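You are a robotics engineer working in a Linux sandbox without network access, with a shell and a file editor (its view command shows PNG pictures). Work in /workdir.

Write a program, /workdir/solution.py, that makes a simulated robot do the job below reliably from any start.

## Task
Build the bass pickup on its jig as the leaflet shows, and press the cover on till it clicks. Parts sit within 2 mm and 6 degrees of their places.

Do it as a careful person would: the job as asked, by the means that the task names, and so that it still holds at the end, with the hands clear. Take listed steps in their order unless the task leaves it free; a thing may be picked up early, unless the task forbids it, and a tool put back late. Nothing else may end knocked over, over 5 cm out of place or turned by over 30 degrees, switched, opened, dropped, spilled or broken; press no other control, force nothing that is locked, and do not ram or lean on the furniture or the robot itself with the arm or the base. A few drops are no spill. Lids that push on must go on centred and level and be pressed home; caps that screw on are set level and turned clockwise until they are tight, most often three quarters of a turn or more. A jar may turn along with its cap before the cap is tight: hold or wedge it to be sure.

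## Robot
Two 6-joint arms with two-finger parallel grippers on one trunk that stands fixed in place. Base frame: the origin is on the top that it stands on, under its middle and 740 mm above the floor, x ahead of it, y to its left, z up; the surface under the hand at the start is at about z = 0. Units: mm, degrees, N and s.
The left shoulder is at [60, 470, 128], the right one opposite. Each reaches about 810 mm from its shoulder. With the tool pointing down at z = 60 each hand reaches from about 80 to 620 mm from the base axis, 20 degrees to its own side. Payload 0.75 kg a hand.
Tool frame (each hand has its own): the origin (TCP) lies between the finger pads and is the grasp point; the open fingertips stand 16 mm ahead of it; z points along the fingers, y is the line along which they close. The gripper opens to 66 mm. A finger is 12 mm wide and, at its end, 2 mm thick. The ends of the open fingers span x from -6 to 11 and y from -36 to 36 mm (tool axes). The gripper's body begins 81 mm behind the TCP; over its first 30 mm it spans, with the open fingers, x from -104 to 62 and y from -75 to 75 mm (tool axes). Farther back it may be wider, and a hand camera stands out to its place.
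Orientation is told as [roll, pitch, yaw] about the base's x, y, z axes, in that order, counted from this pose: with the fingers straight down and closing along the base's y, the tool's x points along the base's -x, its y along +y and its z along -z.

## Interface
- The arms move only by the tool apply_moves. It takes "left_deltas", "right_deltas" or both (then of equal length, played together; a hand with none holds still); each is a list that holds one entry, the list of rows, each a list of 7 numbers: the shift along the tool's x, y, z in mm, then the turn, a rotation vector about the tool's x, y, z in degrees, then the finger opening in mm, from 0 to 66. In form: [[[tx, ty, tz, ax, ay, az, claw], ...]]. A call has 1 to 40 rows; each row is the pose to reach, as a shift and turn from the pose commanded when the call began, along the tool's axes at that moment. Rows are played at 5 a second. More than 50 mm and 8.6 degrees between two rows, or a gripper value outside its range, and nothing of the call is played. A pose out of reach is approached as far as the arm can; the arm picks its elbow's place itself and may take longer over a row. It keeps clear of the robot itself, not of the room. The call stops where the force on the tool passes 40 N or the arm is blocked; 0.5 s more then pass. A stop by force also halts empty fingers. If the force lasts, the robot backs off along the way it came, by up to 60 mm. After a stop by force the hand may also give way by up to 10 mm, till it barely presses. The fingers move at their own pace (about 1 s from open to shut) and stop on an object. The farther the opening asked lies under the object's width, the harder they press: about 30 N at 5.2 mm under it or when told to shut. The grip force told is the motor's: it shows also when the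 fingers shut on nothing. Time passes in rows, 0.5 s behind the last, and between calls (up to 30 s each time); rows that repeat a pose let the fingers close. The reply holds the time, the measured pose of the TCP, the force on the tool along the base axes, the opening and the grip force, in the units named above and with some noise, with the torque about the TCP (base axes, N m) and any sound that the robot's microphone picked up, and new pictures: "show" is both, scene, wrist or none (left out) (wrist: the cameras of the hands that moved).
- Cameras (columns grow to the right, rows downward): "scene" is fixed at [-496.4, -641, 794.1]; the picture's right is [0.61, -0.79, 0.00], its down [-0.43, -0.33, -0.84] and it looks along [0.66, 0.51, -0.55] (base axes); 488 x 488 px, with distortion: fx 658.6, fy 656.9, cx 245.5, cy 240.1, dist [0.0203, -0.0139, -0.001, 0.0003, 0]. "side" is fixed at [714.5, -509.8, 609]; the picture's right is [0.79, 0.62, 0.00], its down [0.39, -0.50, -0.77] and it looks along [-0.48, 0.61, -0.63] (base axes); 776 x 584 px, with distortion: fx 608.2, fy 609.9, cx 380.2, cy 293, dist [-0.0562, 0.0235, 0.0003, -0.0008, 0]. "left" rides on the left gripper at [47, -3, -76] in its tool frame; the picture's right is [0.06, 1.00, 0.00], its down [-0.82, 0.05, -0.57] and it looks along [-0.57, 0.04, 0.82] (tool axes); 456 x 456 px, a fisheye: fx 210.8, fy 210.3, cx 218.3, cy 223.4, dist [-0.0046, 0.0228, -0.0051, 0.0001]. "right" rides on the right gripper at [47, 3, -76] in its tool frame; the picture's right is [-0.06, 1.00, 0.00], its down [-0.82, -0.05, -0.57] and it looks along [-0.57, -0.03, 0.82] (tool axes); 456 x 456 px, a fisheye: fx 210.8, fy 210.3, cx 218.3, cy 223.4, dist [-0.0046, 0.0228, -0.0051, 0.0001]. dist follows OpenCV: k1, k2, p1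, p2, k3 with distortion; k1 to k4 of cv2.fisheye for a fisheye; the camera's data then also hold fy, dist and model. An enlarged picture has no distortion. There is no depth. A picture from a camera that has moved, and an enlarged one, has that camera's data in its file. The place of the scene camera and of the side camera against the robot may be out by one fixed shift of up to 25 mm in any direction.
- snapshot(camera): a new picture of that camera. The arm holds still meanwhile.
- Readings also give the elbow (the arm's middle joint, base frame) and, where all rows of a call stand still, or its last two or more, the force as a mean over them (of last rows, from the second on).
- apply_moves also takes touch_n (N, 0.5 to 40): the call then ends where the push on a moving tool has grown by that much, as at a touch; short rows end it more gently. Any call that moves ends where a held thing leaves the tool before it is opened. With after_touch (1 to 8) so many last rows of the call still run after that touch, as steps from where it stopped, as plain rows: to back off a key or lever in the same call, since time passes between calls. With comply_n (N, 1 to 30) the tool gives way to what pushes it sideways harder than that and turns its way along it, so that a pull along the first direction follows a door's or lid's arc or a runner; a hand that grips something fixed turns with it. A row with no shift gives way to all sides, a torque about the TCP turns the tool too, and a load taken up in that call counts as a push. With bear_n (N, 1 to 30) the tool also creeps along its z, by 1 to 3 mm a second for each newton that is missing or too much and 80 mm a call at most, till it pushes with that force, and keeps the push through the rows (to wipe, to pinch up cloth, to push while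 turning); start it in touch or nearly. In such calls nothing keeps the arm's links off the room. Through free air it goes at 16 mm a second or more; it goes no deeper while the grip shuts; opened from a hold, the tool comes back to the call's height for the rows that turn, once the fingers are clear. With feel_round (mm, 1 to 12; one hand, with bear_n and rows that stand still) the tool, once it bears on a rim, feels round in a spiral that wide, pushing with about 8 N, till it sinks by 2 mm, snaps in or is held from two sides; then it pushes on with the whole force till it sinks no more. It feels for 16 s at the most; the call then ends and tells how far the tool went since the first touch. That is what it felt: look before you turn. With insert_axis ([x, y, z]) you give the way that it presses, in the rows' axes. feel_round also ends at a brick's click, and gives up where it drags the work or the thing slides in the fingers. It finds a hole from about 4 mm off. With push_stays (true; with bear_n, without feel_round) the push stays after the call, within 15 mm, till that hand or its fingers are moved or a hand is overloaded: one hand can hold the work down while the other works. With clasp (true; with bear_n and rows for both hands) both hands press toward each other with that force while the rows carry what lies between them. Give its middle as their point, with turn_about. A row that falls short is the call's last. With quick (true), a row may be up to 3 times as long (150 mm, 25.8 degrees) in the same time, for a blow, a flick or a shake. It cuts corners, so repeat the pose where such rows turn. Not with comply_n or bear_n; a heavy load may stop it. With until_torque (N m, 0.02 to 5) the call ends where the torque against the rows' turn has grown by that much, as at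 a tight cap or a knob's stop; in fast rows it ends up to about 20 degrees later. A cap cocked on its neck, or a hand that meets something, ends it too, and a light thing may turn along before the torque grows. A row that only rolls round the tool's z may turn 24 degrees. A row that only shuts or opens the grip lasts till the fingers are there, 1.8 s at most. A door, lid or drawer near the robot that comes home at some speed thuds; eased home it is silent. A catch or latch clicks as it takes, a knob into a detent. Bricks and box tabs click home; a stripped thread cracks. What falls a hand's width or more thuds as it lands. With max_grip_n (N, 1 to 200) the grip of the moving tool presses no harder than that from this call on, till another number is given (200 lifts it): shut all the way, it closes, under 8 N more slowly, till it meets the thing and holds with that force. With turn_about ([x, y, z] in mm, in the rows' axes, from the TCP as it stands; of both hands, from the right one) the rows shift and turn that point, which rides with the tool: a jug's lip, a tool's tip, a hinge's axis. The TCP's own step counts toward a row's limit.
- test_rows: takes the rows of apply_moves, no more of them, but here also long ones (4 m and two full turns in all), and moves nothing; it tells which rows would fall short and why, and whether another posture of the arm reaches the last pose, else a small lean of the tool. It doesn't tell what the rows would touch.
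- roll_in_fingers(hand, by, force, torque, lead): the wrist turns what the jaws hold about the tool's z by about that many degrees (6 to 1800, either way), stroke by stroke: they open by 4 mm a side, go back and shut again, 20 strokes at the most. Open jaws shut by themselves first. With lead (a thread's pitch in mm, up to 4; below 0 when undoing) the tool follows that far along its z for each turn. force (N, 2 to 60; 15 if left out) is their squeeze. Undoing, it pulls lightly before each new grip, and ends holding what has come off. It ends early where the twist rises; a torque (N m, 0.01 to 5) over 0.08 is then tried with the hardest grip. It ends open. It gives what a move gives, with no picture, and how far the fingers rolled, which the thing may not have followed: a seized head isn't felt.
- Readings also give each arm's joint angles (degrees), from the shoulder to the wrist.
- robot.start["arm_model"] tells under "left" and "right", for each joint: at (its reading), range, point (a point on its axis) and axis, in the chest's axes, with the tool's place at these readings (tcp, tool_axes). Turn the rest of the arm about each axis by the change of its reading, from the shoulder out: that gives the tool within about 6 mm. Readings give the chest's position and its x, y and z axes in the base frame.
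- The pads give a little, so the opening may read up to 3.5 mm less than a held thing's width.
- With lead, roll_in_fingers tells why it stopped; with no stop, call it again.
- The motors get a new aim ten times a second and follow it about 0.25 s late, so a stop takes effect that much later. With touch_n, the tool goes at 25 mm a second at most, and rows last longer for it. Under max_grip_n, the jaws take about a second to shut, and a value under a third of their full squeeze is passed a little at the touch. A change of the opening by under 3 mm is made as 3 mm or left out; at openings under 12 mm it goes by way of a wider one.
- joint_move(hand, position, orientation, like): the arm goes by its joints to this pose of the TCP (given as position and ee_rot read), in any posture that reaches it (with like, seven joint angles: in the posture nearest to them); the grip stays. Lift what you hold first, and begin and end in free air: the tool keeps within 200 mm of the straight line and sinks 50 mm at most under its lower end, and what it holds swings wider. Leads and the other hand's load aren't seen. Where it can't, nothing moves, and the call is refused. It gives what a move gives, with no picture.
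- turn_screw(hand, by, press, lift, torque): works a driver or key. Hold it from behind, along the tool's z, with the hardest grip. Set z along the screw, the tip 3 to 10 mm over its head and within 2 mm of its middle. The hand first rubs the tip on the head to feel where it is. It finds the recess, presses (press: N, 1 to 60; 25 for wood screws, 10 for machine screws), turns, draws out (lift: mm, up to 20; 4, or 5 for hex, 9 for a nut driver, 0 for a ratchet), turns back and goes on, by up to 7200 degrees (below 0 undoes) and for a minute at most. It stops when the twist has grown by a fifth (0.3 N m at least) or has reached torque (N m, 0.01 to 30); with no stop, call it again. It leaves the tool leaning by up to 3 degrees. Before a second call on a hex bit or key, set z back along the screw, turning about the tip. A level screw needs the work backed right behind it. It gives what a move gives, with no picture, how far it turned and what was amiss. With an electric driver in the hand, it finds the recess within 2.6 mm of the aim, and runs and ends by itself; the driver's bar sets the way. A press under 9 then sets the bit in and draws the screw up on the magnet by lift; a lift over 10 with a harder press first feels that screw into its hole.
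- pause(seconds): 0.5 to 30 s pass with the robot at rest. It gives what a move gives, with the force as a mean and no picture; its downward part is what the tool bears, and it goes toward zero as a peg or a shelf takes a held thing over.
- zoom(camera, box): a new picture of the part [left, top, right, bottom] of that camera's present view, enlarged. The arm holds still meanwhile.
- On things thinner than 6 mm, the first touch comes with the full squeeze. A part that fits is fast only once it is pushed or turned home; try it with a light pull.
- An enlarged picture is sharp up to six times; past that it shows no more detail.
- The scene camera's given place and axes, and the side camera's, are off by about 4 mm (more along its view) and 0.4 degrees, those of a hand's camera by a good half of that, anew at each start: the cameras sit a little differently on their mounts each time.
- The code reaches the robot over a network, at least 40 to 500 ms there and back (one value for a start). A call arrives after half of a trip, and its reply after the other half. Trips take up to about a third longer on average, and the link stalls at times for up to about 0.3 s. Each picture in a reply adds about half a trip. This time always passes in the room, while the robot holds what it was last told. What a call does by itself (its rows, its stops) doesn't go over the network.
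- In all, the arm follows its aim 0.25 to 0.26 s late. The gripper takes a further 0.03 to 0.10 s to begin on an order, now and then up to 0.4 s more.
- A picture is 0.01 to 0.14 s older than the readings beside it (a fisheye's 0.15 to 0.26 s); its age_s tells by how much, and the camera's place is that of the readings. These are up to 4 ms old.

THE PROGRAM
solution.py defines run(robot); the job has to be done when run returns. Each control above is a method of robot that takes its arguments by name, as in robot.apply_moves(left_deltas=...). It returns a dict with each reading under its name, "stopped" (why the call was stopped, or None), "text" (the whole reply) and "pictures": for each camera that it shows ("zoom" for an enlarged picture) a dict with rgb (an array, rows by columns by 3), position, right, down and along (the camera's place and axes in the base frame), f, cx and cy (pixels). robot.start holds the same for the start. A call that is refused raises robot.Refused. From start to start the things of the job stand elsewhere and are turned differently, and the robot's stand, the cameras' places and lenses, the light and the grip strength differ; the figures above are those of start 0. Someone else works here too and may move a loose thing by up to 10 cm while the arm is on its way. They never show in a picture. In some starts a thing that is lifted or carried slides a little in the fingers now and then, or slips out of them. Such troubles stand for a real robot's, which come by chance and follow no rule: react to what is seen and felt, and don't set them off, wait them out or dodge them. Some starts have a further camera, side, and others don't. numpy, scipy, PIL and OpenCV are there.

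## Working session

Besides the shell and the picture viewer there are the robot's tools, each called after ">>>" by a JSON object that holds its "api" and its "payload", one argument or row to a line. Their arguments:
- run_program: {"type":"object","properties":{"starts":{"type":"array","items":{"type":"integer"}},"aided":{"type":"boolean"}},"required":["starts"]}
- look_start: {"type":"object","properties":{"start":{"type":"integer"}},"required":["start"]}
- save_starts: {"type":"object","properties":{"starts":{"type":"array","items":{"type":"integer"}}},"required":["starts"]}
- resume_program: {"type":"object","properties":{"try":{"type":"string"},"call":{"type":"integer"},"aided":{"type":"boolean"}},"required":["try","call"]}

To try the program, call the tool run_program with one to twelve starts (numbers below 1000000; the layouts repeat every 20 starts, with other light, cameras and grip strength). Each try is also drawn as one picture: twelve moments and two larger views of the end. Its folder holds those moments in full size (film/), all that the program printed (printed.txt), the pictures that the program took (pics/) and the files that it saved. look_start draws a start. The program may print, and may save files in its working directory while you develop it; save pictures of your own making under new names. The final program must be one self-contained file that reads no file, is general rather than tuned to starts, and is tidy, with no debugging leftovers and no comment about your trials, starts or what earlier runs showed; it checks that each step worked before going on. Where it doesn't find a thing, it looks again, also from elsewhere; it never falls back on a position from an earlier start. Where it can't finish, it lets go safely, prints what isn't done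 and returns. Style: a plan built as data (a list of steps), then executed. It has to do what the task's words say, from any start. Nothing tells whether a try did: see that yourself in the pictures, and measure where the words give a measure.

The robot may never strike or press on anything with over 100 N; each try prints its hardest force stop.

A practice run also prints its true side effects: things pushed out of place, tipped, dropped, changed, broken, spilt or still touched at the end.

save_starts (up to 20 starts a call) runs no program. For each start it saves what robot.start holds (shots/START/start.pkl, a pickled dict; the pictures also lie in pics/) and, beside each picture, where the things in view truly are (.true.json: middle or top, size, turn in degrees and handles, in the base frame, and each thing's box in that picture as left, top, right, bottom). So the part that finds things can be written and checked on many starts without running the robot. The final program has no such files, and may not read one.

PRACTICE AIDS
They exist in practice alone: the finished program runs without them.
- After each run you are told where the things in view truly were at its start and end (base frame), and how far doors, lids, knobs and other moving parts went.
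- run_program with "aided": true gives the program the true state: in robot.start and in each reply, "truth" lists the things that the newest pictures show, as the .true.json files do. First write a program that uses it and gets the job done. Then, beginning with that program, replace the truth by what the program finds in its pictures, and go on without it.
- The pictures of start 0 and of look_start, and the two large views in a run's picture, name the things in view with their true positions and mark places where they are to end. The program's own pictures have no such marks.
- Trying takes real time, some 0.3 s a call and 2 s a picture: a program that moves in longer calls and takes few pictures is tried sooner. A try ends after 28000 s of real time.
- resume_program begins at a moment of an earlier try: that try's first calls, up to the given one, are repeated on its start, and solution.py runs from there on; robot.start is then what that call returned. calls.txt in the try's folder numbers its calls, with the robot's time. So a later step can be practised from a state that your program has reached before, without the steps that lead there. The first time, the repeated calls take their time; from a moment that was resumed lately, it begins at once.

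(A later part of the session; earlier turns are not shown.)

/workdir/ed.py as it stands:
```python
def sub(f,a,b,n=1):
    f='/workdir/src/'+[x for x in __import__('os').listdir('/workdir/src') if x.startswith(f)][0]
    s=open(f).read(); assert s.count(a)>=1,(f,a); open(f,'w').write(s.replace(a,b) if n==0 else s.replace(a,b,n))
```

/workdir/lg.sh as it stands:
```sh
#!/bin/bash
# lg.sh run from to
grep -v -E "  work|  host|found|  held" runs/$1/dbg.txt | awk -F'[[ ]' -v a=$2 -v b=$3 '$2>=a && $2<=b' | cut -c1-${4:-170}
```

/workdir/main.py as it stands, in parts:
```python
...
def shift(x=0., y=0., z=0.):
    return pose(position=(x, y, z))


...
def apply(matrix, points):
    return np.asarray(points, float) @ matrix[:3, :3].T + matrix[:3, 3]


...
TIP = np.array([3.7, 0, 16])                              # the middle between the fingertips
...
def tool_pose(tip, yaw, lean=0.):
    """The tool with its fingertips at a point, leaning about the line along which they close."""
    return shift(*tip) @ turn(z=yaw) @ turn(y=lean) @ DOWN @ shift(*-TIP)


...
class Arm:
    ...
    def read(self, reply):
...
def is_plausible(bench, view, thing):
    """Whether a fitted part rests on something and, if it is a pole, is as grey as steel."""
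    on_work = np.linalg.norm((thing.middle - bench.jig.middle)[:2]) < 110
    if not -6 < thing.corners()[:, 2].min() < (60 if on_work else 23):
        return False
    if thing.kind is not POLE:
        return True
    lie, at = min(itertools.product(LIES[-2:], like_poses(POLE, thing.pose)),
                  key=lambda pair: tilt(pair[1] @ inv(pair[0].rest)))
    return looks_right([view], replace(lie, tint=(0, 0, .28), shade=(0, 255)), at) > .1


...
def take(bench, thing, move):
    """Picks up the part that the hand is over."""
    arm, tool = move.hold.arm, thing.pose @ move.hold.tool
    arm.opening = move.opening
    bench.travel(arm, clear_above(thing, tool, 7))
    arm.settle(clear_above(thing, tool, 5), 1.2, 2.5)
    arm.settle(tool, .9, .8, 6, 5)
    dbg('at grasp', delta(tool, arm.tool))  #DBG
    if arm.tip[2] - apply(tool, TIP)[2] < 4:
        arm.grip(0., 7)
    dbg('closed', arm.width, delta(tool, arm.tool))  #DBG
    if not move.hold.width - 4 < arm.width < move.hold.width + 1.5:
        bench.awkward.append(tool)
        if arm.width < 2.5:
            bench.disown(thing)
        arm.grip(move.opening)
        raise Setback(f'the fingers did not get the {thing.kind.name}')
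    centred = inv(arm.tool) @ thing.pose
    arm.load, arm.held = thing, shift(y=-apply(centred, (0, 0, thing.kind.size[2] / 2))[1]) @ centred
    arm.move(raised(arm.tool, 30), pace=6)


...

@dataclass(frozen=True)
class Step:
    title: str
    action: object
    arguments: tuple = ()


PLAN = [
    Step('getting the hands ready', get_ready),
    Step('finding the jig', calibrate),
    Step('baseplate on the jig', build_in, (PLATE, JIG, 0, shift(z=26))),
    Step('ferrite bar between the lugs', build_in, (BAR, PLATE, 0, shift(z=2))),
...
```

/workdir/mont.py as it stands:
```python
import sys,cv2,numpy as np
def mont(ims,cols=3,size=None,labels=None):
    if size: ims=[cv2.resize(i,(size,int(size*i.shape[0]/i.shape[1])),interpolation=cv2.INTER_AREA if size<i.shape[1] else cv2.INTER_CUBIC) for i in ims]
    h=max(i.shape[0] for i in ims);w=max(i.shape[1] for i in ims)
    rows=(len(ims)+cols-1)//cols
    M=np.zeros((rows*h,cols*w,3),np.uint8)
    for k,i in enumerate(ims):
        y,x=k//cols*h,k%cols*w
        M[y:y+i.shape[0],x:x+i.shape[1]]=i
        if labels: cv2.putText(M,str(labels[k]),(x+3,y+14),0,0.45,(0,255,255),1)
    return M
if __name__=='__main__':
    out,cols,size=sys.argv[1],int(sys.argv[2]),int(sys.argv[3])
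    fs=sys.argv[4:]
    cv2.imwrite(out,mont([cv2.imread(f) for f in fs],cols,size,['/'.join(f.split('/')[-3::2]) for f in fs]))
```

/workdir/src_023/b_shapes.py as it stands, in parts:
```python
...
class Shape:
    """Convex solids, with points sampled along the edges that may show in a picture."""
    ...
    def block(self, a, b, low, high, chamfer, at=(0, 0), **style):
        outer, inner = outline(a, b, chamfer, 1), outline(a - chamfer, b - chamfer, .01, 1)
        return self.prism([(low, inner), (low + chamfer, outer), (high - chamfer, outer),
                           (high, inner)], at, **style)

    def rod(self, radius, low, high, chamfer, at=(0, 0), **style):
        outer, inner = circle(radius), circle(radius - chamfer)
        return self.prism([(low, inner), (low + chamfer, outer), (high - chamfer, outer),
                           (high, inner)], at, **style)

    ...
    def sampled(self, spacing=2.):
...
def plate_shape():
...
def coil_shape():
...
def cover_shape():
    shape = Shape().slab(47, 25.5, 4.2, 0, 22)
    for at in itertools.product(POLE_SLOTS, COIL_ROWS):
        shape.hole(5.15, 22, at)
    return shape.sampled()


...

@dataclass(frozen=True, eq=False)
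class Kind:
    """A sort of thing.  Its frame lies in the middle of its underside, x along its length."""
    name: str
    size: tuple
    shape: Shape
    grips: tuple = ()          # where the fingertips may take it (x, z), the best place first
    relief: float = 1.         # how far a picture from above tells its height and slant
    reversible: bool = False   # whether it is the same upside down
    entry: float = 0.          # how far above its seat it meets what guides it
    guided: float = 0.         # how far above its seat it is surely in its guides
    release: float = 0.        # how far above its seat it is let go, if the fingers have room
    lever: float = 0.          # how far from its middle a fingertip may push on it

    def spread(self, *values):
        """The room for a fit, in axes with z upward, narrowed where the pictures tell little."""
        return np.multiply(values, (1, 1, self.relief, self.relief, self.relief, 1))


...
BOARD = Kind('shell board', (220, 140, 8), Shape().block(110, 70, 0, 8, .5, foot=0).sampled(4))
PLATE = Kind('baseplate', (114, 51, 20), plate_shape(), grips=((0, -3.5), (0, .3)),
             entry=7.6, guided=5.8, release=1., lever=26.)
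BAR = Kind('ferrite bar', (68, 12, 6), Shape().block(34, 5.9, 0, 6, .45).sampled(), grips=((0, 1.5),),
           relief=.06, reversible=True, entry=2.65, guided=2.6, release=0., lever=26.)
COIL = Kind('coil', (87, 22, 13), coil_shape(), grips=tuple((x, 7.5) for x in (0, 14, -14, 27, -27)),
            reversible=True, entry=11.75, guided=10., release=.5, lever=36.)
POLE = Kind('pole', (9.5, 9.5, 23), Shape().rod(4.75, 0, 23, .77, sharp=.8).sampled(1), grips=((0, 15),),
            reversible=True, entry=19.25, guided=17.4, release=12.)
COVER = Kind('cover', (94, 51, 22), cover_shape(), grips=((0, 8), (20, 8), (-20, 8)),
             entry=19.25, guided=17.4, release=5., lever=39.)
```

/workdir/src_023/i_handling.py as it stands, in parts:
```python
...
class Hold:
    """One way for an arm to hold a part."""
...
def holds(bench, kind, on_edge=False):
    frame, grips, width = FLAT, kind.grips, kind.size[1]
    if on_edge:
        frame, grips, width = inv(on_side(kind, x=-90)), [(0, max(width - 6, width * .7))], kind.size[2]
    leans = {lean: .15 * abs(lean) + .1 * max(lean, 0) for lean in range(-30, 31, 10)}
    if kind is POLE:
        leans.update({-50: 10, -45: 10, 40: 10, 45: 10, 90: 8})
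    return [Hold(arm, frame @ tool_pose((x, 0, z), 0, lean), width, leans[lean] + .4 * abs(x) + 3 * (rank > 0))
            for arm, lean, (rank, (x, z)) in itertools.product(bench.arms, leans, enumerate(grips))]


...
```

View /workdir/v/m.png

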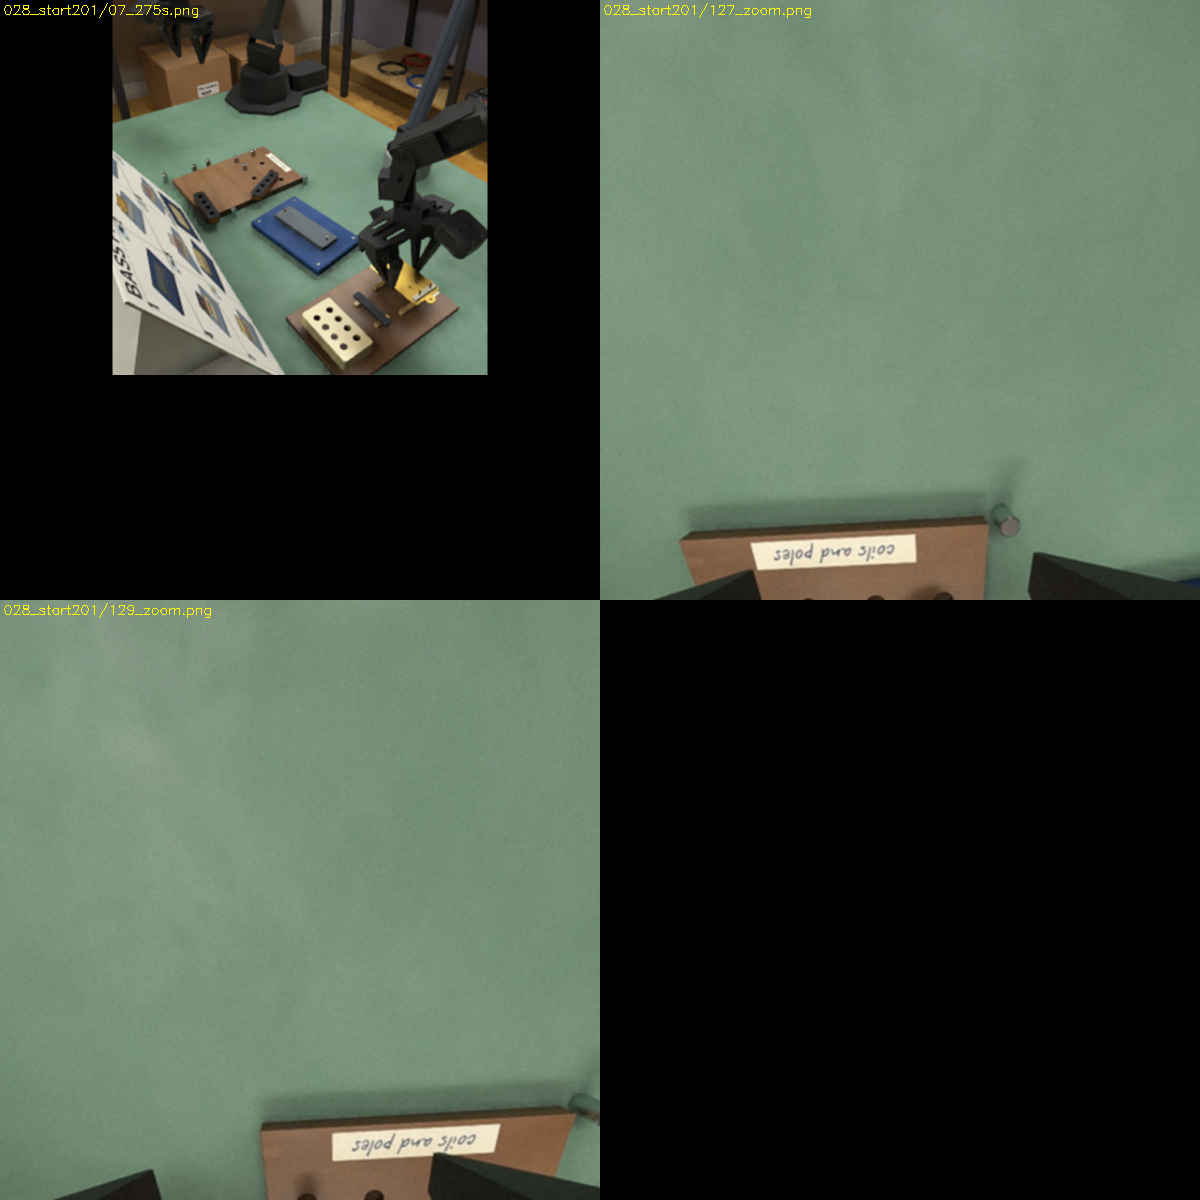

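```bash
cd /workdir; cat > an22.py <<'E'
import re,glob,sys
for f in sorted(glob.glob(sys.argv[1]+'*/dbg.txt')):
    out=[];name=''
    for l in open(f):
        if 'PLAN' in l: name=l.split()[3]
        if 'closed' in l: out.append([{'baseplate':'P','ferrite':'B','coil':'C','pole':'p','cover':'V'}[name],0,0])
        if 'SETBACK' in l and 'left the tool' in l: out[-1][0]+='!!'
        m=re.search(r' held ([\d.]+) \[(.*)\] f',l)
        if m and float(m.group(1))>.5:
            d=list(map(float,m.group(2).split()));out[-1][1]+=d[2];out[-1][2]+=1
    print(f[5:-8].ljust(13),' '.join('%s%+.1f'%(a,b) if c else a for a,b,c in out))
E
python an22.py 'runs/02[0136789]' | cut -c1-170
```

```text
020_start22   P-0.2 B+0.0 C-0.1 C-0.1 C C C C C C
020_start26   P+0.1 B+0.2 C+0.3 C+0.1 C-2.5 p+0.2 p-0.2 p-0.1 p
020_start29   P+0.6 B+3.1 B+0.1 C+0.1 C+0.5 p+2.0 p+0.6 p+0.9 p-0.6 p+0.6 p+0.9 p
020_start30   P-0.4 B+0.2 C+0.1 C-0.2 C-0.1 p+1.2 p+0.6 p+1.9 p+0.0 p-0.7 p-0.7 p-1.8 p+1.8 p+2.5 p+0.2 V-0.2
020_start31   P+0.2 B-0.1 C-0.4 C-0.0 p+1.3 p+1.0 p+1.2 p+1.5 p+1.2 p+1.0 p+1.2 p+1.2 V-0.1
020_start32   P-0.0 P+0.2 B+0.0 C-0.2 C-0.2 p+1.6 p+0.4 p+0.9 p+0.7 p+0.8 p+0.9 p+0.9 p+0.7 V-0.0
020_start33   
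020_start48   P+0.3 B+0.4 C+0.4 C-0.3 C-0.2 C-0.6 p+0.1 p+1.5 p+0.3 p+0.4 p+0.1 p+0.3 p+1.3 p+0.8 p p-1.3 p
021_start14   P+0.5 B-0.2 C+0.4 C+0.4 p+1.3 p+0.8 p+0.1 p+0.2 p+2.0 p+0.9 p+1.0 p-0.9 p-0.1 p+0.4 V+0.2
021_start16   P-3.8 B+0.0 C-0.1 C+0.7 p+0.5 p+0.7 p+0.2 p-1.0 p+0.3 p+0.1 p-2.0 p+0.0 V-2.5
021_start19   P-0.1 B+0.4 C+0.2 C+0.3 p+0.5 p+1.6 p
021_start22   P-0.2 B+3.5 C-0.1 C!! C+0.1 C+0.7 p+0.9 p+2.1 p+0.9 p+1.0 p+2.4 p+2.2 p+0.0 p-0.3 V+0.4
021_start26   P+0.2 B-0.1 C+0.3 C+0.3 C+0.6 p+0.4 p+0.8 p-0.3 p-0.7 p+1.2 p+0.5 p+1.8 p+0.7 p+0.3 p+0.8 V-0.1
021_start29   P+0.5 B+3.6 B-0.2 C+0.1 C+0.3 p+2.7 p+0.5 p+0.4 p+0.1 p+0.5 p+0.6 p+0.8 p-2.4 p+1.5 p-0.0 V+0.1
021_start33   P+0.1 B+0.1 C+0.6 C+0.4 p+0.5 p+1.1 p+1.6 p-0.7 p+1.2 p-0.3 p-0.7 p-0.2 p+0.4 p-0.9 V+0.3
021_start48   P+0.3 B+0.4 C+0.0 C-0.0 C+0.2 C-0.5 C+0.0
023_start17   P+0.5 B+0.2 C+0.5 C+3.0 p+1.4 p+0.7 p+0.9 p+0.0 p+0.3 p-0.5 p-0.4 p-0.3 V+0.2
023_start19   P+0.1 B-0.1 C+0.5 C+0.1 p+0.4 p+1.7 p+0.2 p+0.4 p+0.9 p+1.1 p+0.4 p-1.1 p+0.7 p+0.4 V-1.8
023_start21   P+0.1 B+0.1 C+0.1 C+0.3 p+0.6 p+0.9 p+0.2 p+0.5 p+0.7 p+1.2 p+1.6 p+0.7 V-0.0
023_start24   P+0.6 B+0.0 C-0.4 C-0.4 p+2.2 p+0.4 p-0.8 p+0.8 p+0.7 p+0.6 p-0.3 p-0.2 V+1.3
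023_start27   P+0.2 B+0.2 C+0.2 C+0.4 p+1.2 p+0.5 p+0.8 p+0.8 p+1.2 p+0.6 p+0.9 p+0.6 V+0.3
023_start35   P-0.0 B+0.2 C+0.0 C+0.2 p+0.9 p+1.1 p+0.7 p+0.6 p+0.7 p+1.8 p+2.0 p+1.4 V-0.3
023_start38   P+0.3 B+0.2 C-1.0 C-0.2 p+0.7 p+0.3 p+1.6 p+1.3 p+0.1 p+1.2 p-0.8 p+0.6 V-3.1
023_start48   P+0.1 B+0.1 C+0.5 C-0.5 p+0.7 p+1.3 p+0.7 p+0.6 p+0.4 p+0.2 p+0.5 p+0.8 p p-1.1 p+0.6 p+0.4 V+2.0
026_start100  P-0.3 B+0.3 C+0.3 C+1.6 p+1.0 p+1.1 p+1.7 p+1.1 p+0.5 p+0.2 p+0.1 p+0.7 V+0.2
026_start102  P!! P!! P+0.4 B+0.4 C+0.1 C+0.1 C+1.0 p+1.3 p+1.7 p+0.6 p+0.2 p+1.1 p+1.5 p+0.3 p-0.1 V-3.2
026_start103  P-0.1 B+0.3 C+0.3 C-0.3 p+1.7 p+1.5 p+0.7 p+0.5 p+1.1 p+0.3 p+0.5 p+0.4 V-0.1
026_start105  P+0.1 B+0.5 C+0.3 C-0.0 C+0.3 p+1.2 p+1.2 p+0.6 p+0.3 p+0.4 p+0.6 p+0.9 p+1.2 p+0.7 V+0.8
026_start106  P-0.0 B+0.1 C+0.0 C+0.1 C-0.1 p+0.4 p+0.1 p+0.0 p+1.1 p-0.8 p+1.1 p+1.2 p+0.2 p+0.6 V+0.0
026_start113  P+0.8 B+0.1 C C+0.5 C C
027_start201  P+0.3 B+0.1 C-0.9 C+0.0 p+1.1 p+1.2 p+1.2 p+0.4 p+0.3 p+0.8 p+0.7 p-0.2 V+0.6 V+0.1 V+0.4 V-0.1 V-2.5 V+0.3
027_start204  P+0.9 B+0.1 C+0.6 C+0.5 p p+1.4 p+1.0 p+0.9 p+0.5 p+1.2 p
027_start207  P P+0.3 B+0.2 C C-0.4 C+0.2 C+0.6 C+0.3 p+1.7 p+0.6 p+0.9 p+0.9 p+1.1 p+0.8 p+2.1 p+0.8 V+0.4
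027_start215  P+0.1 B
028_start201  P!!-5.8 P!! P P P P
028_start204  P+1.0 B+0.1 C+0.6 C+0.3 p p-0.1 p+1.7 p+0.5 p-0.4 p-0.3 p+1.1 p
028_start215  P+0.2 B B+0.1 C+0.2 C-0.3 p+1.0 p+0.7 p+1.0 p+1.0 p+0.7 p+0.6 p+0.5 p-0.0 V
```

```bash
cd /workdir; ./lg.sh 028_start204 385 800 170 | grep -E "PLAN|measure|SETB" | head -16; grep "found pole 0" runs/028_start204/dbg.txt | tail -9 | cut -c1-80; ./lg.sh 028_start215 400 900 170 | grep -E "PLAN cover|measure cover|SETB" | head; python mont.py v/m.png 3 420 $(ls runs/028_start204/o*measure* | tail -4 | head -3) $(ls runs/028_start215/o*measure* | tail -3)
```

```text
[385 833s] measure pole 0.76 [-0.02 -1.4   0.1  -0.    0.04  0.  ]
[409 878s] PLAN pole right cost 2.37 final True tool [  0.   0. -15.   0. -10.   0.] open 19.5 from [ 144.  -184.    11.5] to [203.15  64.92  27.45]
[411 885s] measure pole 0.84 [ 0.18  0.07  0.15 -0.11  0.26  0.  ]
[421 907s] SETBACK pole 2 in coil 2 injected drop
[496 1049s] PLAN pole left cost 45.94 final False tool [  0.   0. -15.   0. -50.   0.] open 19.5 from [175.    74.    51.75] to [120. 150.   0.]
[499 1087s] measure pole 0.76 [-0.17 -1.61 -0.17 -4.2   0.07  0.  ]
[499 1087s] SETBACK pole 2 in coil 2 the pole is not where it was seen
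[556 1182s] PLAN pole left cost 0.0 final True tool [  0.   0. -15.   0.   0.   0.] open 19.5 from [237.   92.   58.5] to [203.15  64.92  27.45]
[559 1220s] measure pole 0.4 [-7.62  2.88 -0.73 -0.1   0.03 -0.  ]
[559 1220s] SETBACK pole 2 in coil 2 the pole is not where it was seen
[616 1322s] PLAN pole left cost 0.0 final True tool [  0.   0. -15.   0.   0.   0.] open 19.5 from [221.   89.   58.5] to [203.15  64.92  27.45]
[619 1360s] measure pole 0.41 [-9.31  2.46 -0.64 -0.03 -0.11  0.  ]
[619 1360s] SETBACK pole 2 in coil 2 the pole is not where it was seen
[692 1494s] PLAN pole left cost 0.0 final True tool [  0.   0. -15.   0.   0.   0.] open 19.5 from [230.   99.   58.5] to [203.15  64.92  27.45]
[695 1532s] measure pole 0.42 [ 0.19  4.84 -0.11  0.12  0.06 -0.  ]
[695 1532s] SETBACK pole 2 in coil 2 the pole is not where it was seen
[692 1494s] found pole 0.12 [164.   64.   38.5] 0.0 False
[692 1494s] found pole 0.12 [215.   83.   58.5] 0.0 False
[692 1494s] found pole 0.3 [175.    74.    51.75] 90.0 False
[752 1626s] found pole 0.49 [ 384.  -185.    11.5] 0.0 True
[752 1626s] found pole 0.47 [ 235.  -246.    11.5] 0.0 True
[752 1626s] found pole 0.13 [180.   62.   58.5] 0.0 True
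[752 1626s] found pole 0.13 [168.  220.   19.5] 0.0 False
[752 1626s] found pole 0.2 [237.   92.   58.5] 0.0 False
[752 1626s] found pole 0.15 [221.   89.   58.5] 0.0 False
[468 919s] PLAN cover left cost 0.0 final True tool [ 0.  0. -8.  0.  0.  0.] open 61 from [331.88 251.94  18.08] to [257.02  20.35  28.49]
[471 932s] measure cover 0.83 [-1.04  0.68 -0.26 -0.08  0.44 -0.02]
[481 955s] SETBACK cover over the coils injected drop
[553 1076s] PLAN cover left cost 125.02 final False tool [ 0.  0. -8.  0.  0.  0.] open 61 from [266.42  55.61  24.61] to [120. 120.   0.]
[556 1116s] measure cover 0.39 [  1.51   6.7   -0.69  13.15 -12.45   2.36]
[556 1116s] SETBACK cover over the coils the cover is not where it was seen
[614 1219s] SETBACK cover over the coils no loose cover is to be seen
[672 1346s] PLAN cover left cost 125.02 final False tool [ 0.  0. -8.  0.  0.  0.] open 61 from [264.36  58.29  28.22] to [120. 120.   0.]
[675 1387s] measure cover 0.42 [-24.06   1.03   3.83 -11.82  11.32   4.71]
[675 1387s] SETBACK cover over the coils the cover is not where it was seen
```

View /workdir/v/m.png

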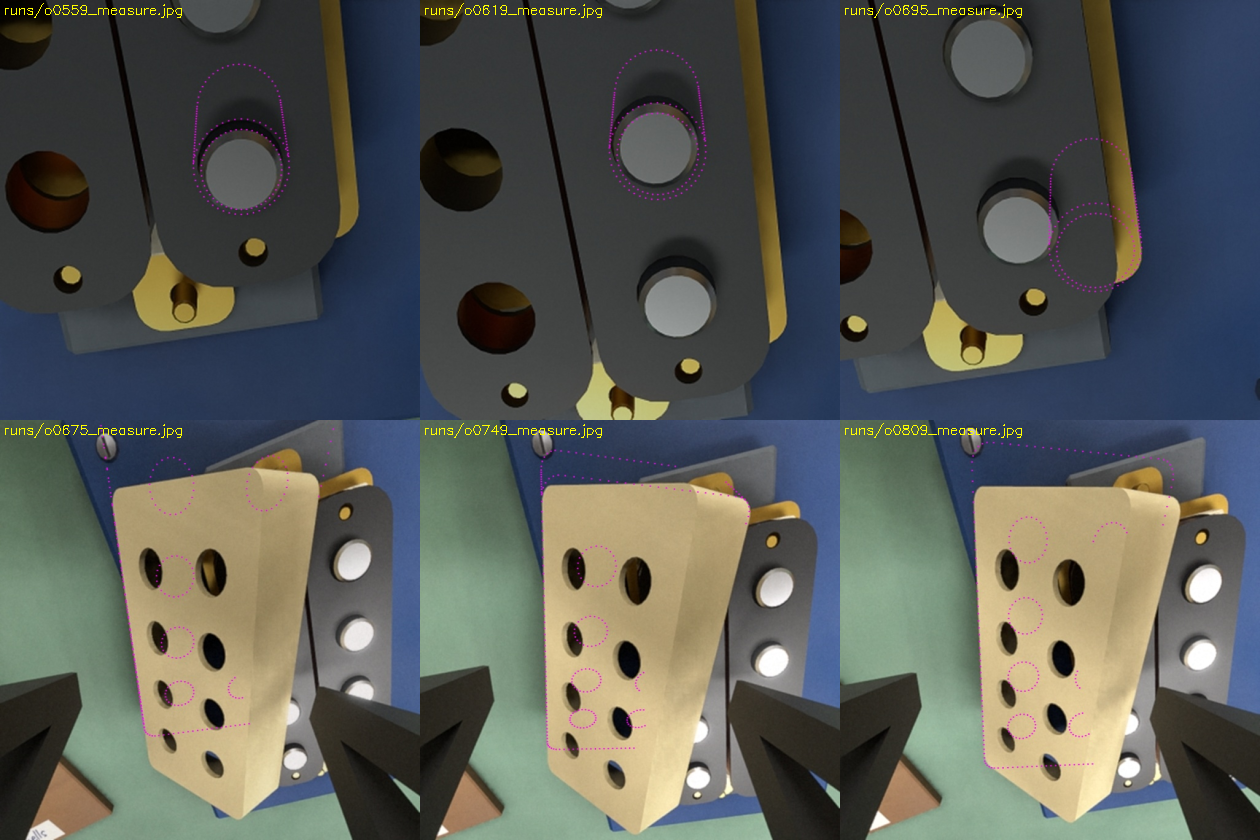

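```bash
cd /workdir; python - <<'E'
from ed import sub
sub('b_','''@dataclass(frozen=True, eq=False)
class Kind:''','''@dataclass(frozen=True)
class Grip:
    """A place in a part's frame at which the fingertips may take it, and what speaks against it."""
    x: float
    z: float
    cost: float = 0.
    crosswise: float = 0.      # the width between the fingers, if they close along the part's length


@dataclass(frozen=True, eq=False)
class Kind:''')
sub('b_',"    grips: tuple = ()          # where the fingertips may take it (x, z), the best place first\n","    grips: tuple = ()\n")
s=open('src/b_shapes.py').read();i=s.index("PLATE = Kind(")
s=s[:i]+'''PLATE = Kind('baseplate', (114, 51, 20), plate_shape(),
             (Grip(0, -6), Grip(0, -3.5, 9), Grip(39.5, 2.8, 16, 8), Grip(-39.5, 2.8, 16, 8)),
             entry=7.6, guided=5.8, release=1., lever=26.)
BAR = Kind('ferrite bar', (68, 12, 6), Shape().block(34, 5.9, 0, 6, .45).sampled(),
           (Grip(0, 1.5),),
           relief=.06, reversible=True, entry=2.65, guided=2.6, release=0., lever=26.)
COIL = Kind('coil', (87, 22, 13), coil_shape(),
            (Grip(0, 7.5), Grip(14, 7.5, 9), Grip(-14, 7.5, 9), Grip(27, 7.5, 14), Grip(-27, 7.5, 14)),
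            reversible=True, entry=11.75, guided=10., release=.5, lever=36.)
POLE = Kind('pole', (9.5, 9.5, 23), Shape().rod(4.75, 0, 23, .77, sharp=.8).sampled(1),
            (Grip(0, 15),),
            reversible=True, entry=19.25, guided=17.4, release=12.)
COVER = Kind('cover', (94, 51, 22), cover_shape(),
             (Grip(0, 8), Grip(20, 8, 11), Grip(-20, 8, 11)),
             entry=19.25, guided=17.4, release=5., lever=39.)
'''
open('src/b_shapes.py','w').write(s)
sub('i_',"[(0, max(width - 6, width * .7))]","[Grip(0, max(width - 8, width * .6))]")
sub('i_','''    return [Hold(arm, frame @ tool_pose((x, 0, z), 0, lean), width, leans[lean] + .4 * abs(x) + 3 * (rank > 0))
            for arm, lean, (rank, (x, z)) in itertools.product(bench.arms, leans, enumerate(grips))]''',
'''    return [Hold(arm, frame @ tool_pose((grip.x, 0, grip.z), 90 if grip.crosswise else 0, lean),
                 grip.crosswise or width, grip.cost + leans[lean])
            for arm, lean, grip in itertools.product(bench.arms, leans, grips)]''')
sub('j_','''    centred = inv(arm.tool) @ thing.pose
    arm.load, arm.held = thing, shift(y=-apply(centred, (0, 0, thing.kind.size[2] / 2))[1]) @ centred
''','''    drawn_over = apply(inv(arm.tool) @ tool, TIP)[1]
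    arm.load, arm.held = thing, shift(y=-drawn_over) @ inv(arm.tool) @ thing.pose
''')
sub('j_','''    if thing.kind is not POLE:
        return True''','''    if thing.kind is not POLE or on_work:
        return True''')
E
python build.py; grep -n "def tipped" -A12 src/i_handling.py | head -5; cat plan0.py | head -40
```

```text
37:def tipped(kind):
38-    """A part on one long edge, from where it falls flat."""
39-    return shift(y=kind.size[1] / 2) @ turn(x=-45) @ shift(y=-kind.size[1] / 2)
40-
41-
import sys,json,glob,pickle,time
from devrun import *
from main import *
class Rb: pass
def scene(s):
    T={}
    for f in glob.glob(f'shots/{s}/pics/*.true.json'):
        for t in json.load(open(f))['things']: T[(t['name'],tuple(t['centre']))]=t
    r=Rb();r.start=pickle.load(open(f'shots/{s}/start.pkl','rb'));b=Bench(r)
    K={'brass baseplate':PLATE,'ferrite bar':BAR,'copper coil':COIL,'steel pole':POLE,'pickup cover':COVER,'pole block':BLOCK,'shell board':BOARD,'pickup jig':JIG}
    for t in T.values():
        if 'leaflet' in t['name']: b.leaflet=shift(*t['centre'][:2])@turn(z=t['yaw']+90)@shift(-96.5);continue
        k=K[t['name']];at=shift(*t['centre'][:2],t['foot_top_z'][0])@turn(z=t['yaw']+(90 if k in(BLOCK,BOARD) else 0))
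        if t['tilt']>45: at=shift(z=-at[2,3]*(at[2,3]<1))@at@(on_side(k,y=90) if k is POLE else on_side(k,x=90))
        elif t['tilt']>0: at=shift(*t['centre'])@turn(z=t['yaw'])@turn(y=t['tilt'])@shift(z=-k.size[2]/2)
        b.things.append(Thing(k,at))
        if k is JIG: b.jig=b.things[-1]
    return b
if __name__=='__main__':
  for s in map(int,sys.argv[1:]):
    b=scene(s);log=[];M.dbg=lambda *a:log.append(a);out='%d jig %s %.0f:'%(s,b.jig.pose[:2,3],heading(b.jig.pose));t0=time.time()
    for st in PLAN[2:-1]:
        k,hk,n,seat=st.arguments;host=b.built(hk)[n]
        th=min(b.loose(k),key=lambda p:np.linalg.norm(p.middle-host.middle))
        out+=' '+k.name[:4]
        for i in range(4):
            try: m=plan_move(b,th,host.pose@seat)
            except Setback as e: out+=' FAIL%s'%th.middle;b.things.append(th);break
            d=delta(DOWN,m.hold.tool@shift(*TIP))
            out+=':%s%.0f'%(m.hold.arm.hand[0].upper(),m.cost)+('/%.0f'%d[4] if abs(d[4])>1 else '')+('x%.0f'%d[0] if abs(d[0])>1 else '')+('o%.0f'%(m.opening-m.hold.width) if m.opening-m.hold.width<10 else '')
            if m.final: break
            th.pose=m.goal@inv(tipped(k)) if 20<tilt(m.goal)<70 else m.goal;out+='->%s'%th.pose[:2,3].round().astype(int)
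        th.host,th.seat,th.place=host,seat,seat
    print(out,'%.0fs'%(time.time()-t0),flush=True)
```

```bash
cd /workdir; sed -i "s/('x%.0f'%d\[0\] if abs(d\[0\])>1 else '')/('x%.0f'%d[0] if abs(d[0])>1 else '')+('z%.1f'%d[2] if k is PLATE else '')/" plan0.py; export OMP_NUM_THREADS=1; (python plan0.py 0 1 2 3 4 5 6 7 8 9 > v/p1.txt &); python plan0.py 10 11 12 13 14 15 16 17 18 19 > v/p2.txt; sleep 10; cat v/p1.txt v/p2.txt | sed -E 's/ pole[^c]*cove/ .. cove/' | cut -c1-170
cat > faultlist.py <<'E'
FAULTS={201:[('drop','baseplate',(90,10,0)),('jig','coil 2',(-30,60,-25)),('jig','pole 2 in coil 1',(12,15,5)),('jig','cover',(19,0,0)),('jig','pressing',(40,40,20))],
204:[('drop','baseplate',(110,30,0)),('drop','ferrite',(100,0,0)),('drop','pole 2 in coil 2',(-12,9,0)),('drop','cover',(130,-10,0))],
215:[('drop','baseplate',(0,75,0)),('drop','coil 2',(0,-60,10))]}
E
```

```text
0 jig [287.  44.] 171: base:L4z6.0 ferr:L0 coil:R3 coil:R7/-20 .. cove:L0 10s
1 jig [302.  42.] -82: base:L4z6.0 ferr:L0 coil:R3/-20 coil:R3/-20 .. cove:L0 7s
2 jig [220.  40.] -90: base:L0z6.0 ferr:L0 coil:R2/-10 coil:L40->[120 180]:L0 .. cove:L0 10s
3 jig [239.  53.] 129: base:L0z6.0 ferr:L0 coil:R3 coil:R5/-10 .. cove:L0 8s
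4 jig [210.  76.] 12: base:L0z6.0 ferr:L0 coil:R6/-20 coil:R4 .. cove:L0 9s
5 jig [249.  26.] -64: base:L4z6.0 ferr:L0 coil:R2/-10 coil:R34->[ 150 -120]:R1 .. cove:L0 13s
6 jig [267.  57.] -64: base:L4z6.0 ferr:L0 coil:R4/-20 coil:R47->[390  90]:L0 .. cove:L0 14s
7 jig [349.  45.] 33: base:L4z6.0 ferr:L0 coil:R5/-20 coil:R4/-20 .. cove:L0 8s
8 jig [295. -14.] 110: base:L6z6.0 ferr:L2/-10 coil:R0 coil:R2/10 .. cove:L2/-10 15s
10 jig [288.  85.] 177: base:L4z6.0 ferr:L0 coil:R9/-30 coil:R27->[240 -30]:L0 .. cove:L0 12s
11 jig [267.  -2.] -170: base:L4z6.0 ferr:L0 coil:R0 coil:R1 .. cove:L0 7s
12 jig [374.  16.] -90: base:L7z6.0 ferr:L2/-10 coil:R4/-20 coil:R4/-10 .. cove:L3/-10 8s
13 jig [228. -20.] -135: base:L4z6.0 ferr:L0 coil:R0 coil:R0 .. cove:L0 6s
14 jig [275.  25.] -98: base:L0z6.0 ferr:L0 coil:R2/-10 coil:R2/-10 .. cove:L0 10s
15 jig [263.  21.] 5: base:L4z6.0 ferr:L0 coil:R2 coil:R1 .. cove:L0 8s
16 jig [237.  42.] 53: base:L4z6.0 ferr:L0 coil:R2/-10 coil:R2/-10 .. cove:L0 8s
17 jig [348.  23.] -33: base:L5z6.0 ferr:L1 coil:R26->[240 -30]:L2/-10 coil:R7 .. cove:L2/-10 9s
18 jig [346.  52.] -64: base:L4z6.0 ferr:L0 coil:R7/-30 coil:R6/-20 .. cove:L0 8s
19 jig [220.  40.] -90: base:L0z6.0 ferr:L0 coil:R2/-10 coil:R2/-10 .. cove:L0 11s
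```

>>> {"api": "run_program", "payload": {
  "starts": [201,204,215]
}}

```text
start 201: the program ran to its end; ended at 1147 s after 560 calls; force stops 0; side effects: none; picture: runs/029_start201/film.png
truly, at the start (base frame, mm): pickup jig middle [302.0, 42.0, 17.0], turned -82.0 degrees; brass baseplate middle [267.0, 238.0, 26.0], turned -89.0 degrees; ferrite bar middle [327.0, 239.0, 19.0], turned -89.0 degrees; copper coil middle [292.0, -104.0, 21.0], turned 29.0 degrees; copper coil middle [417.0, -111.0, 21.0], turned 85.0 degrees; steel pole middle [379.0, -77.0, 12.0], turned 17.0 degrees; steel pole middle [438.0, -255.0, 12.0], turned 14.0 degrees; steel pole middle [209.0, -82.0, 12.0], turned -80.0 degrees; steel pole middle [250.0, -219.0, 18.0], turned -90.0 degrees; steel pole middle [376.0, -249.0, 12.0], turned 120.0 degrees; steel pole middle [343.0, -250.0, 12.0], turned -50.0 degrees; steel pole middle [292.0, -183.0, 18.0], turned -90.0 degrees; steel pole middle [292.0, -219.0, 18.0], turned -90.0 degrees; pickup cover middle [395.0, 239.0, 19.0], turned -89.0 degrees; pole block middle [320.0, -165.0, 7.0], turned -90.0 degrees; pickup leaflet middle [563.0, 40.0, 133.0], turned -95.0 degrees
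truly, at the end (base frame, mm): pickup jig middle [301.0, 43.0, 17.0], turned -81.0 degrees; brass baseplate middle [301.0, 43.0, 36.0], turned 99.0 degrees; ferrite bar middle [301.0, 43.0, 31.0], turned 99.0 degrees; copper coil middle [289.0, 41.0, 41.0], turned 99.0 degrees; copper coil middle [312.0, 44.0, 41.0], turned 99.0 degrees; steel pole middle [291.0, 32.0, 40.0], turned 24.0 degrees; steel pole middle [308.0, 72.0, 40.0], turned 85.0 degrees; steel pole middle [294.0, 13.0, 40.0], turned -94.0 degrees; steel pole middle [317.0, 16.0, 40.0], turned -22.0 degrees; steel pole middle [311.0, 54.0, 40.0], turned 83.0 degrees; steel pole middle [314.0, 35.0, 40.0], turned -63.0 degrees; steel pole middle [288.0, 50.0, 40.0], turned 9.0 degrees; steel pole middle [285.0, 69.0, 40.0], turned -20.0 degrees; pickup cover middle [301.0, 43.0, 39.0], turned 99.0 degrees; shell board middle [322.0, 239.0, 8.0], turned -89.0 degrees; pole block middle [320.0, -166.0, 7.0], turned -90.0 degrees
baseplate on the jig: injected drop
pressing the cover home: the jig is not where it was
The pickup is built and its cover has clicked home.

start 204: the program ran to its end; ended at 1463 s after 642 calls; force stops 0; side effects: none; picture: runs/029_start204/film.png
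truly, at the start (base frame, mm): pickup jig middle [210.0, 76.0, 17.0], turned 12.0 degrees; brass baseplate middle [215.0, 240.0, 26.0], turned -90.0 degrees; ferrite bar middle [275.0, 240.0, 19.0], turned -90.0 degrees; copper coil middle [321.0, -134.0, 21.0], turned -50.0 degrees; copper coil middle [347.0, -236.0, 21.0], turned -98.0 degrees; steel pole middle [378.0, -77.0, 12.0], turned -20.0 degrees; steel pole middle [385.0, -187.0, 12.0], turned 153.0 degrees; steel pole middle [145.0, -186.0, 12.0], turned 108.0 degrees; steel pole middle [300.0, -73.0, 12.0], turned 160.0 degrees; steel pole middle [242.0, -111.0, 18.0], turned -90.0 degrees; steel pole middle [242.0, -147.0, 18.0], turned -90.0 degrees; steel pole middle [242.0, -183.0, 18.0], turned -90.0 degrees; steel pole middle [237.0, -246.0, 12.0], turned 30.0 degrees; pickup cover middle [346.0, 301.0, 19.0], turned 42.0 degrees; pole block middle [270.0, -165.0, 7.0], turned -90.0 degrees; pickup leaflet middle [529.0, 55.0, 133.0], turned -90.0 degrees
truly, at the end (base frame, mm): pickup jig middle [210.0, 76.0, 17.0], turned 12.0 degrees; brass baseplate middle [210.0, 76.0, 36.0], turned 12.0 degrees; ferrite bar middle [315.0, 75.0, 13.0], turned -165.0 degrees; copper coil middle [321.0, -134.0, 21.0], turned -50.0 degrees; copper coil middle [347.0, -236.0, 21.0], turned -98.0 degrees; steel pole middle [378.0, -77.0, 12.0], turned -20.0 degrees; steel pole middle [385.0, -187.0, 12.0], turned 153.0 degrees; steel pole middle [145.0, -186.0, 12.0], turned 108.0 degrees; steel pole middle [300.0, -73.0, 12.0], turned 160.0 degrees; steel pole middle [242.0, -111.0, 18.0], turned -90.0 degrees; steel pole middle [242.0, -147.0, 18.0], turned -90.0 degrees; steel pole middle [242.0,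 -183.0, 18.0], turned -90.0 degrees; steel pole middle [237.0, -246.0, 12.0], turned 30.0 degrees; pickup cover middle [341.0, 300.0, 19.0], turned 42.0 degrees; shell board middle [264.0, 240.0, 8.0], turned -90.0 degrees; pole block middle [270.0, -165.0, 7.0], turned -90.0 degrees
baseplate on the jig: injected drop
baseplate on the jig: the baseplate is not where it was seen
ferrite bar between the lugs: injected drop
ferrite bar between the lugs: the fingers did not get the ferrite bar
ferrite bar between the lugs: the fingers did not get the ferrite bar
ferrite bar between the lugs: the ferrite bar is not where it was seen
ferrite bar between the lugs: no loose ferrite bar is to be seen
ferrite bar between the lugs: the fingers did not get the ferrite bar
Not done: ferrite bar between the lugs; coil 1 on its pins; coil 2 on its pins; pole 1 in coil 1; pole 2 in coil 1; pole 3 in coil 1; pole 4 in coil 1; pole 1 in coil 2; pole 2 in coil 2; pole 3 in coil 2; pole 4 in coil 2; cover over the coils; pressing the cover home

start 215: the program ran to its end; ended at 1162 s after 592 calls; force stops 0; side effects: none; picture: runs/029_start215/film.png
truly, at the start (base frame, mm): pickup jig middle [263.0, 21.0, 17.0], turned 5.0 degrees; brass baseplate middle [216.0, 212.0, 26.0], turned -72.0 degrees; ferrite bar middle [273.0, 231.0, 19.0], turned -72.0 degrees; copper coil middle [298.0, -165.0, 21.0], turned -90.0 degrees; copper coil middle [334.0, -235.0, 21.0], turned 176.0 degrees; steel pole middle [145.0, -87.0, 12.0], turned -59.0 degrees; steel pole middle [142.0, -170.0, 12.0], turned 130.0 degrees; steel pole middle [245.0, -79.0, 12.0], turned -178.0 degrees; steel pole middle [200.0, -219.0, 18.0], turned -90.0 degrees; steel pole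 middle [242.0, -111.0, 18.0], turned -90.0 degrees; steel pole middle [242.0, -147.0, 18.0], turned -90.0 degrees; steel pole middle [242.0, -183.0, 18.0], turned -90.0 degrees; steel pole middle [254.0, -248.0, 12.0], turned -162.0 degrees; pickup cover middle [337.0, 253.0, 19.0], turned -72.0 degrees; pole block middle [270.0, -165.0, 7.0], turned -90.0 degrees; pickup leaflet middle [516.0, 71.0, 133.0], turned -92.0 degrees
truly, at the end (base frame, mm): pickup jig middle [263.0, 21.0, 17.0], turned 4.0 degrees; brass baseplate middle [263.0, 20.0, 36.0], turned 4.0 degrees; copper coil middle [262.0, 31.0, 41.0], turned 4.0 degrees; copper coil middle [263.0, 9.0, 41.0], turned -176.0 degrees; steel pole middle [271.0, 32.0, 40.0], turned 6.0 degrees; steel pole middle [254.0, 8.0, 40.0], turned 51.0 degrees; steel pole middle [234.0, 30.0, 40.0], turned -49.0 degrees; steel pole middle [273.0, 10.0, 40.0], turned -177.0 degrees; steel pole middle [252.0, 31.0, 40.0], turned -56.0 degrees; steel pole middle [290.0, 34.0, 40.0], turned -26.0 degrees; steel pole middle [235.0, 7.0, 40.0], turned -86.0 degrees; steel pole middle [292.0, 11.0, 40.0], turned 15.0 degrees; pickup cover middle [263.0, 20.0, 39.0], turned -176.0 degrees; shell board middle [268.0, 229.0, 8.0], turned -72.0 degrees; pole block middle [270.0, -167.0, 7.0], turned -90.0 degrees; pickup leaflet middle [517.0, 71.0, 133.0], turned -92.0 degrees
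baseplate on the jig: injected drop
coil 2 on its pins: injected drop
The pickup is built and its cover has clicked home.
```

```bash
cd /workdir; ./lg.sh 029_start204 118 900 170 | grep -E "PLAN|measure|SETB|grasp|closed|FAULT" | head -40; grep "found ferr" runs/029_start204/dbg.txt | grep True | cut -c1-80;  python mont.py v/m.png 3 420 $(ls runs/029_start204/o*measure* | tail -9 | sed -n '1p;2p;5p;6p;7p;9p')
```

```text
[120 269s] at grasp [-0.06  0.26  0.47  0.    0.25 -0.09]
[121 271s] closed 50.1 [-0.47  0.69  0.95 -0.    0.05  0.01]
[123 279s] FAULT ('drop', 'baseplate', (110, 30, 0))
[127 288s] SETBACK baseplate on the jig injected drop
[185 391s] PLAN baseplate left cost 5.45 final True tool [0. 0. 6. 0. 0. 0.] open 61 from [315.16 109.1   17.88] to [209.39  77.86  26.  ]
[188 429s] measure baseplate 0.11 [ 14.33 -26.96   0.02  -0.59   0.7    0.22]
[188 429s] SETBACK baseplate on the jig the baseplate is not where it was seen
[262 568s] PLAN baseplate left cost 16.27 final True tool [-39.5   0.   -2.8   0.    0.  -90. ] open 18 from [373.5   35.23  10.1 ] to [209.39  77.86  26.  ]
[265 606s] measure baseplate 0.87 [-1.86  0.15  0.93 -0.22  0.06  0.06]
[271 617s] at grasp [-0.33  0.17 -0.51  0.04  0.02 -0.02]
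[272 619s] closed 7.1 [-0.11  0.53 -0.69 -0.07  0.11  0.09]
[288 648s] PLAN ferrite bar left cost 0.0 final True tool [ 0.   0.  -1.5  0.   0.   0. ] open 22 from [271.98 241.92  19.18] to [209.85  78.    27.88]
[290 656s] measure ferrite bar 0.71 [ 0.65  1.03 -0.01 -0.    0.01 -0.9 ]
[293 661s] at grasp [-0.64 -0.07  0.65  0.13 -0.12 -0.12]
[294 664s] closed 10.8 [-0.14  0.19  1.24  0.14  0.2   0.47]
[296 670s] FAULT ('drop', 'ferrite', (100, 0, 0))
[300 678s] SETBACK ferrite bar between the lugs injected drop
[358 775s] PLAN ferrite bar left cost 0.76 final True tool [ 0.   0.  -1.5  0.   0.   0. ] open 22 from [166.47 243.36  19.04] to [209.85  78.    27.88]
[361 812s] measure ferrite bar 0.81 [-0.05  1.88 -1.14 19.65  3.43 -0.99]
[361 812s] PLAN ferrite bar left cost 3.0 final True tool [ 0.   0.  -1.5  0.  10.   0. ] open 22 from [167.34 243.25  17.72] to [209.85  78.    27.88]
[363 816s] measure ferrite bar 0.61 [ 1.51 -1.52  0.69 -0.01  0.2   0.56]
[366 822s] at grasp [-0.42  0.52  0.73 -0.21  0.11 -0.25]
[367 825s] closed 0.0 [ 0.2  -0.14  1.48 -0.1   0.43 -0.23]
[368 827s] SETBACK ferrite bar between the lugs the fingers did not get the ferrite bar
[426 932s] PLAN ferrite bar left cost 12.95 final True tool [ 0.   0.  -1.5  0.   0.   0. ] open 22 from [168.12 240.85  10.2 ] to [209.85  78.    27.88]
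[429 970s] measure ferrite bar 0.52 [-1.94 -1.37 -0.01 -0.    0.   -0.61]
[432 976s] at grasp [-0.07  0.17  0.23  0.06  0.41 -0.12]
[433 978s] closed 0.0 [-0.87  0.52  0.73 -0.03 -0.09 -0.23]
[434 980s] SETBACK ferrite bar between the lugs the fingers did not get the ferrite bar
[508 1116s] PLAN ferrite bar left cost 7.6 final True tool [ 0.   0.  -1.5  0.   0.   0. ] open 22 from [160.7  241.72  11.44] to [209.85  78.    27.88]
[511 1155s] measure ferrite bar 0.81 [-0.56  0.1   6.91 17.67  0.54 -0.36]
[511 1155s] PLAN ferrite bar left cost 0.0 final True tool [ 0.   0.  -1.5  0.   0.   0. ] open 22 from [161.51 241.18  18.21] to [209.85  78.    27.88]
[513 1163s] measure ferrite bar 0.85 [-17.56  -0.04  16.53  15.     0.4    0.16]
[513 1163s] SETBACK ferrite bar between the lugs the ferrite bar is not where it was seen
[571 1261s] SETBACK ferrite bar between the lugs no loose ferrite bar is to be seen
[629 1396s] PLAN ferrite bar left cost 18.84 final True tool [ 0.   0.  -1.5  0.   0.   0. ] open 22 from [162.54 241.17  10.02] to [209.85  78.    27.88]
[632 1434s] measure ferrite bar 0.8 [-0.31  2.08  7.25 17.74  3.05 -0.78]
[632 1434s] PLAN ferrite bar left cost 0.03 final True tool [ 0.   0.  -1.5  0.   0.   0. ] open 22 from [161.37 240.99  17.13] to [209.85  78.    27.88]
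[634 1443s] measure ferrite bar 0.65 [-2.46  2.07  0.85 -0.   -0.14  0.44]
[637 1449s] at grasp [ 0.24 -0.27  0.35 -0.03  0.05 -0.18]
[114 225s] found ferrite bar 0.59 [272. 242.  19.] 0.0 True
[185 391s] found ferrite bar 0.59 [272. 242.  19.] 0.0 True
[262 568s] found ferrite bar 0.62 [272. 242.  19.] 0.0 True
[358 775s] found ferrite bar 0.2 [166. 244.  19.] 0.0 True
[426 932s] found ferrite bar 0.16 [167. 240.  11.] 0.0 True
[508 1116s] found ferrite bar 0.14 [160. 242.  11.] 0.0 True
[629 1396s] found ferrite bar 0.19 [162. 240.  11.] 0.0 True
```

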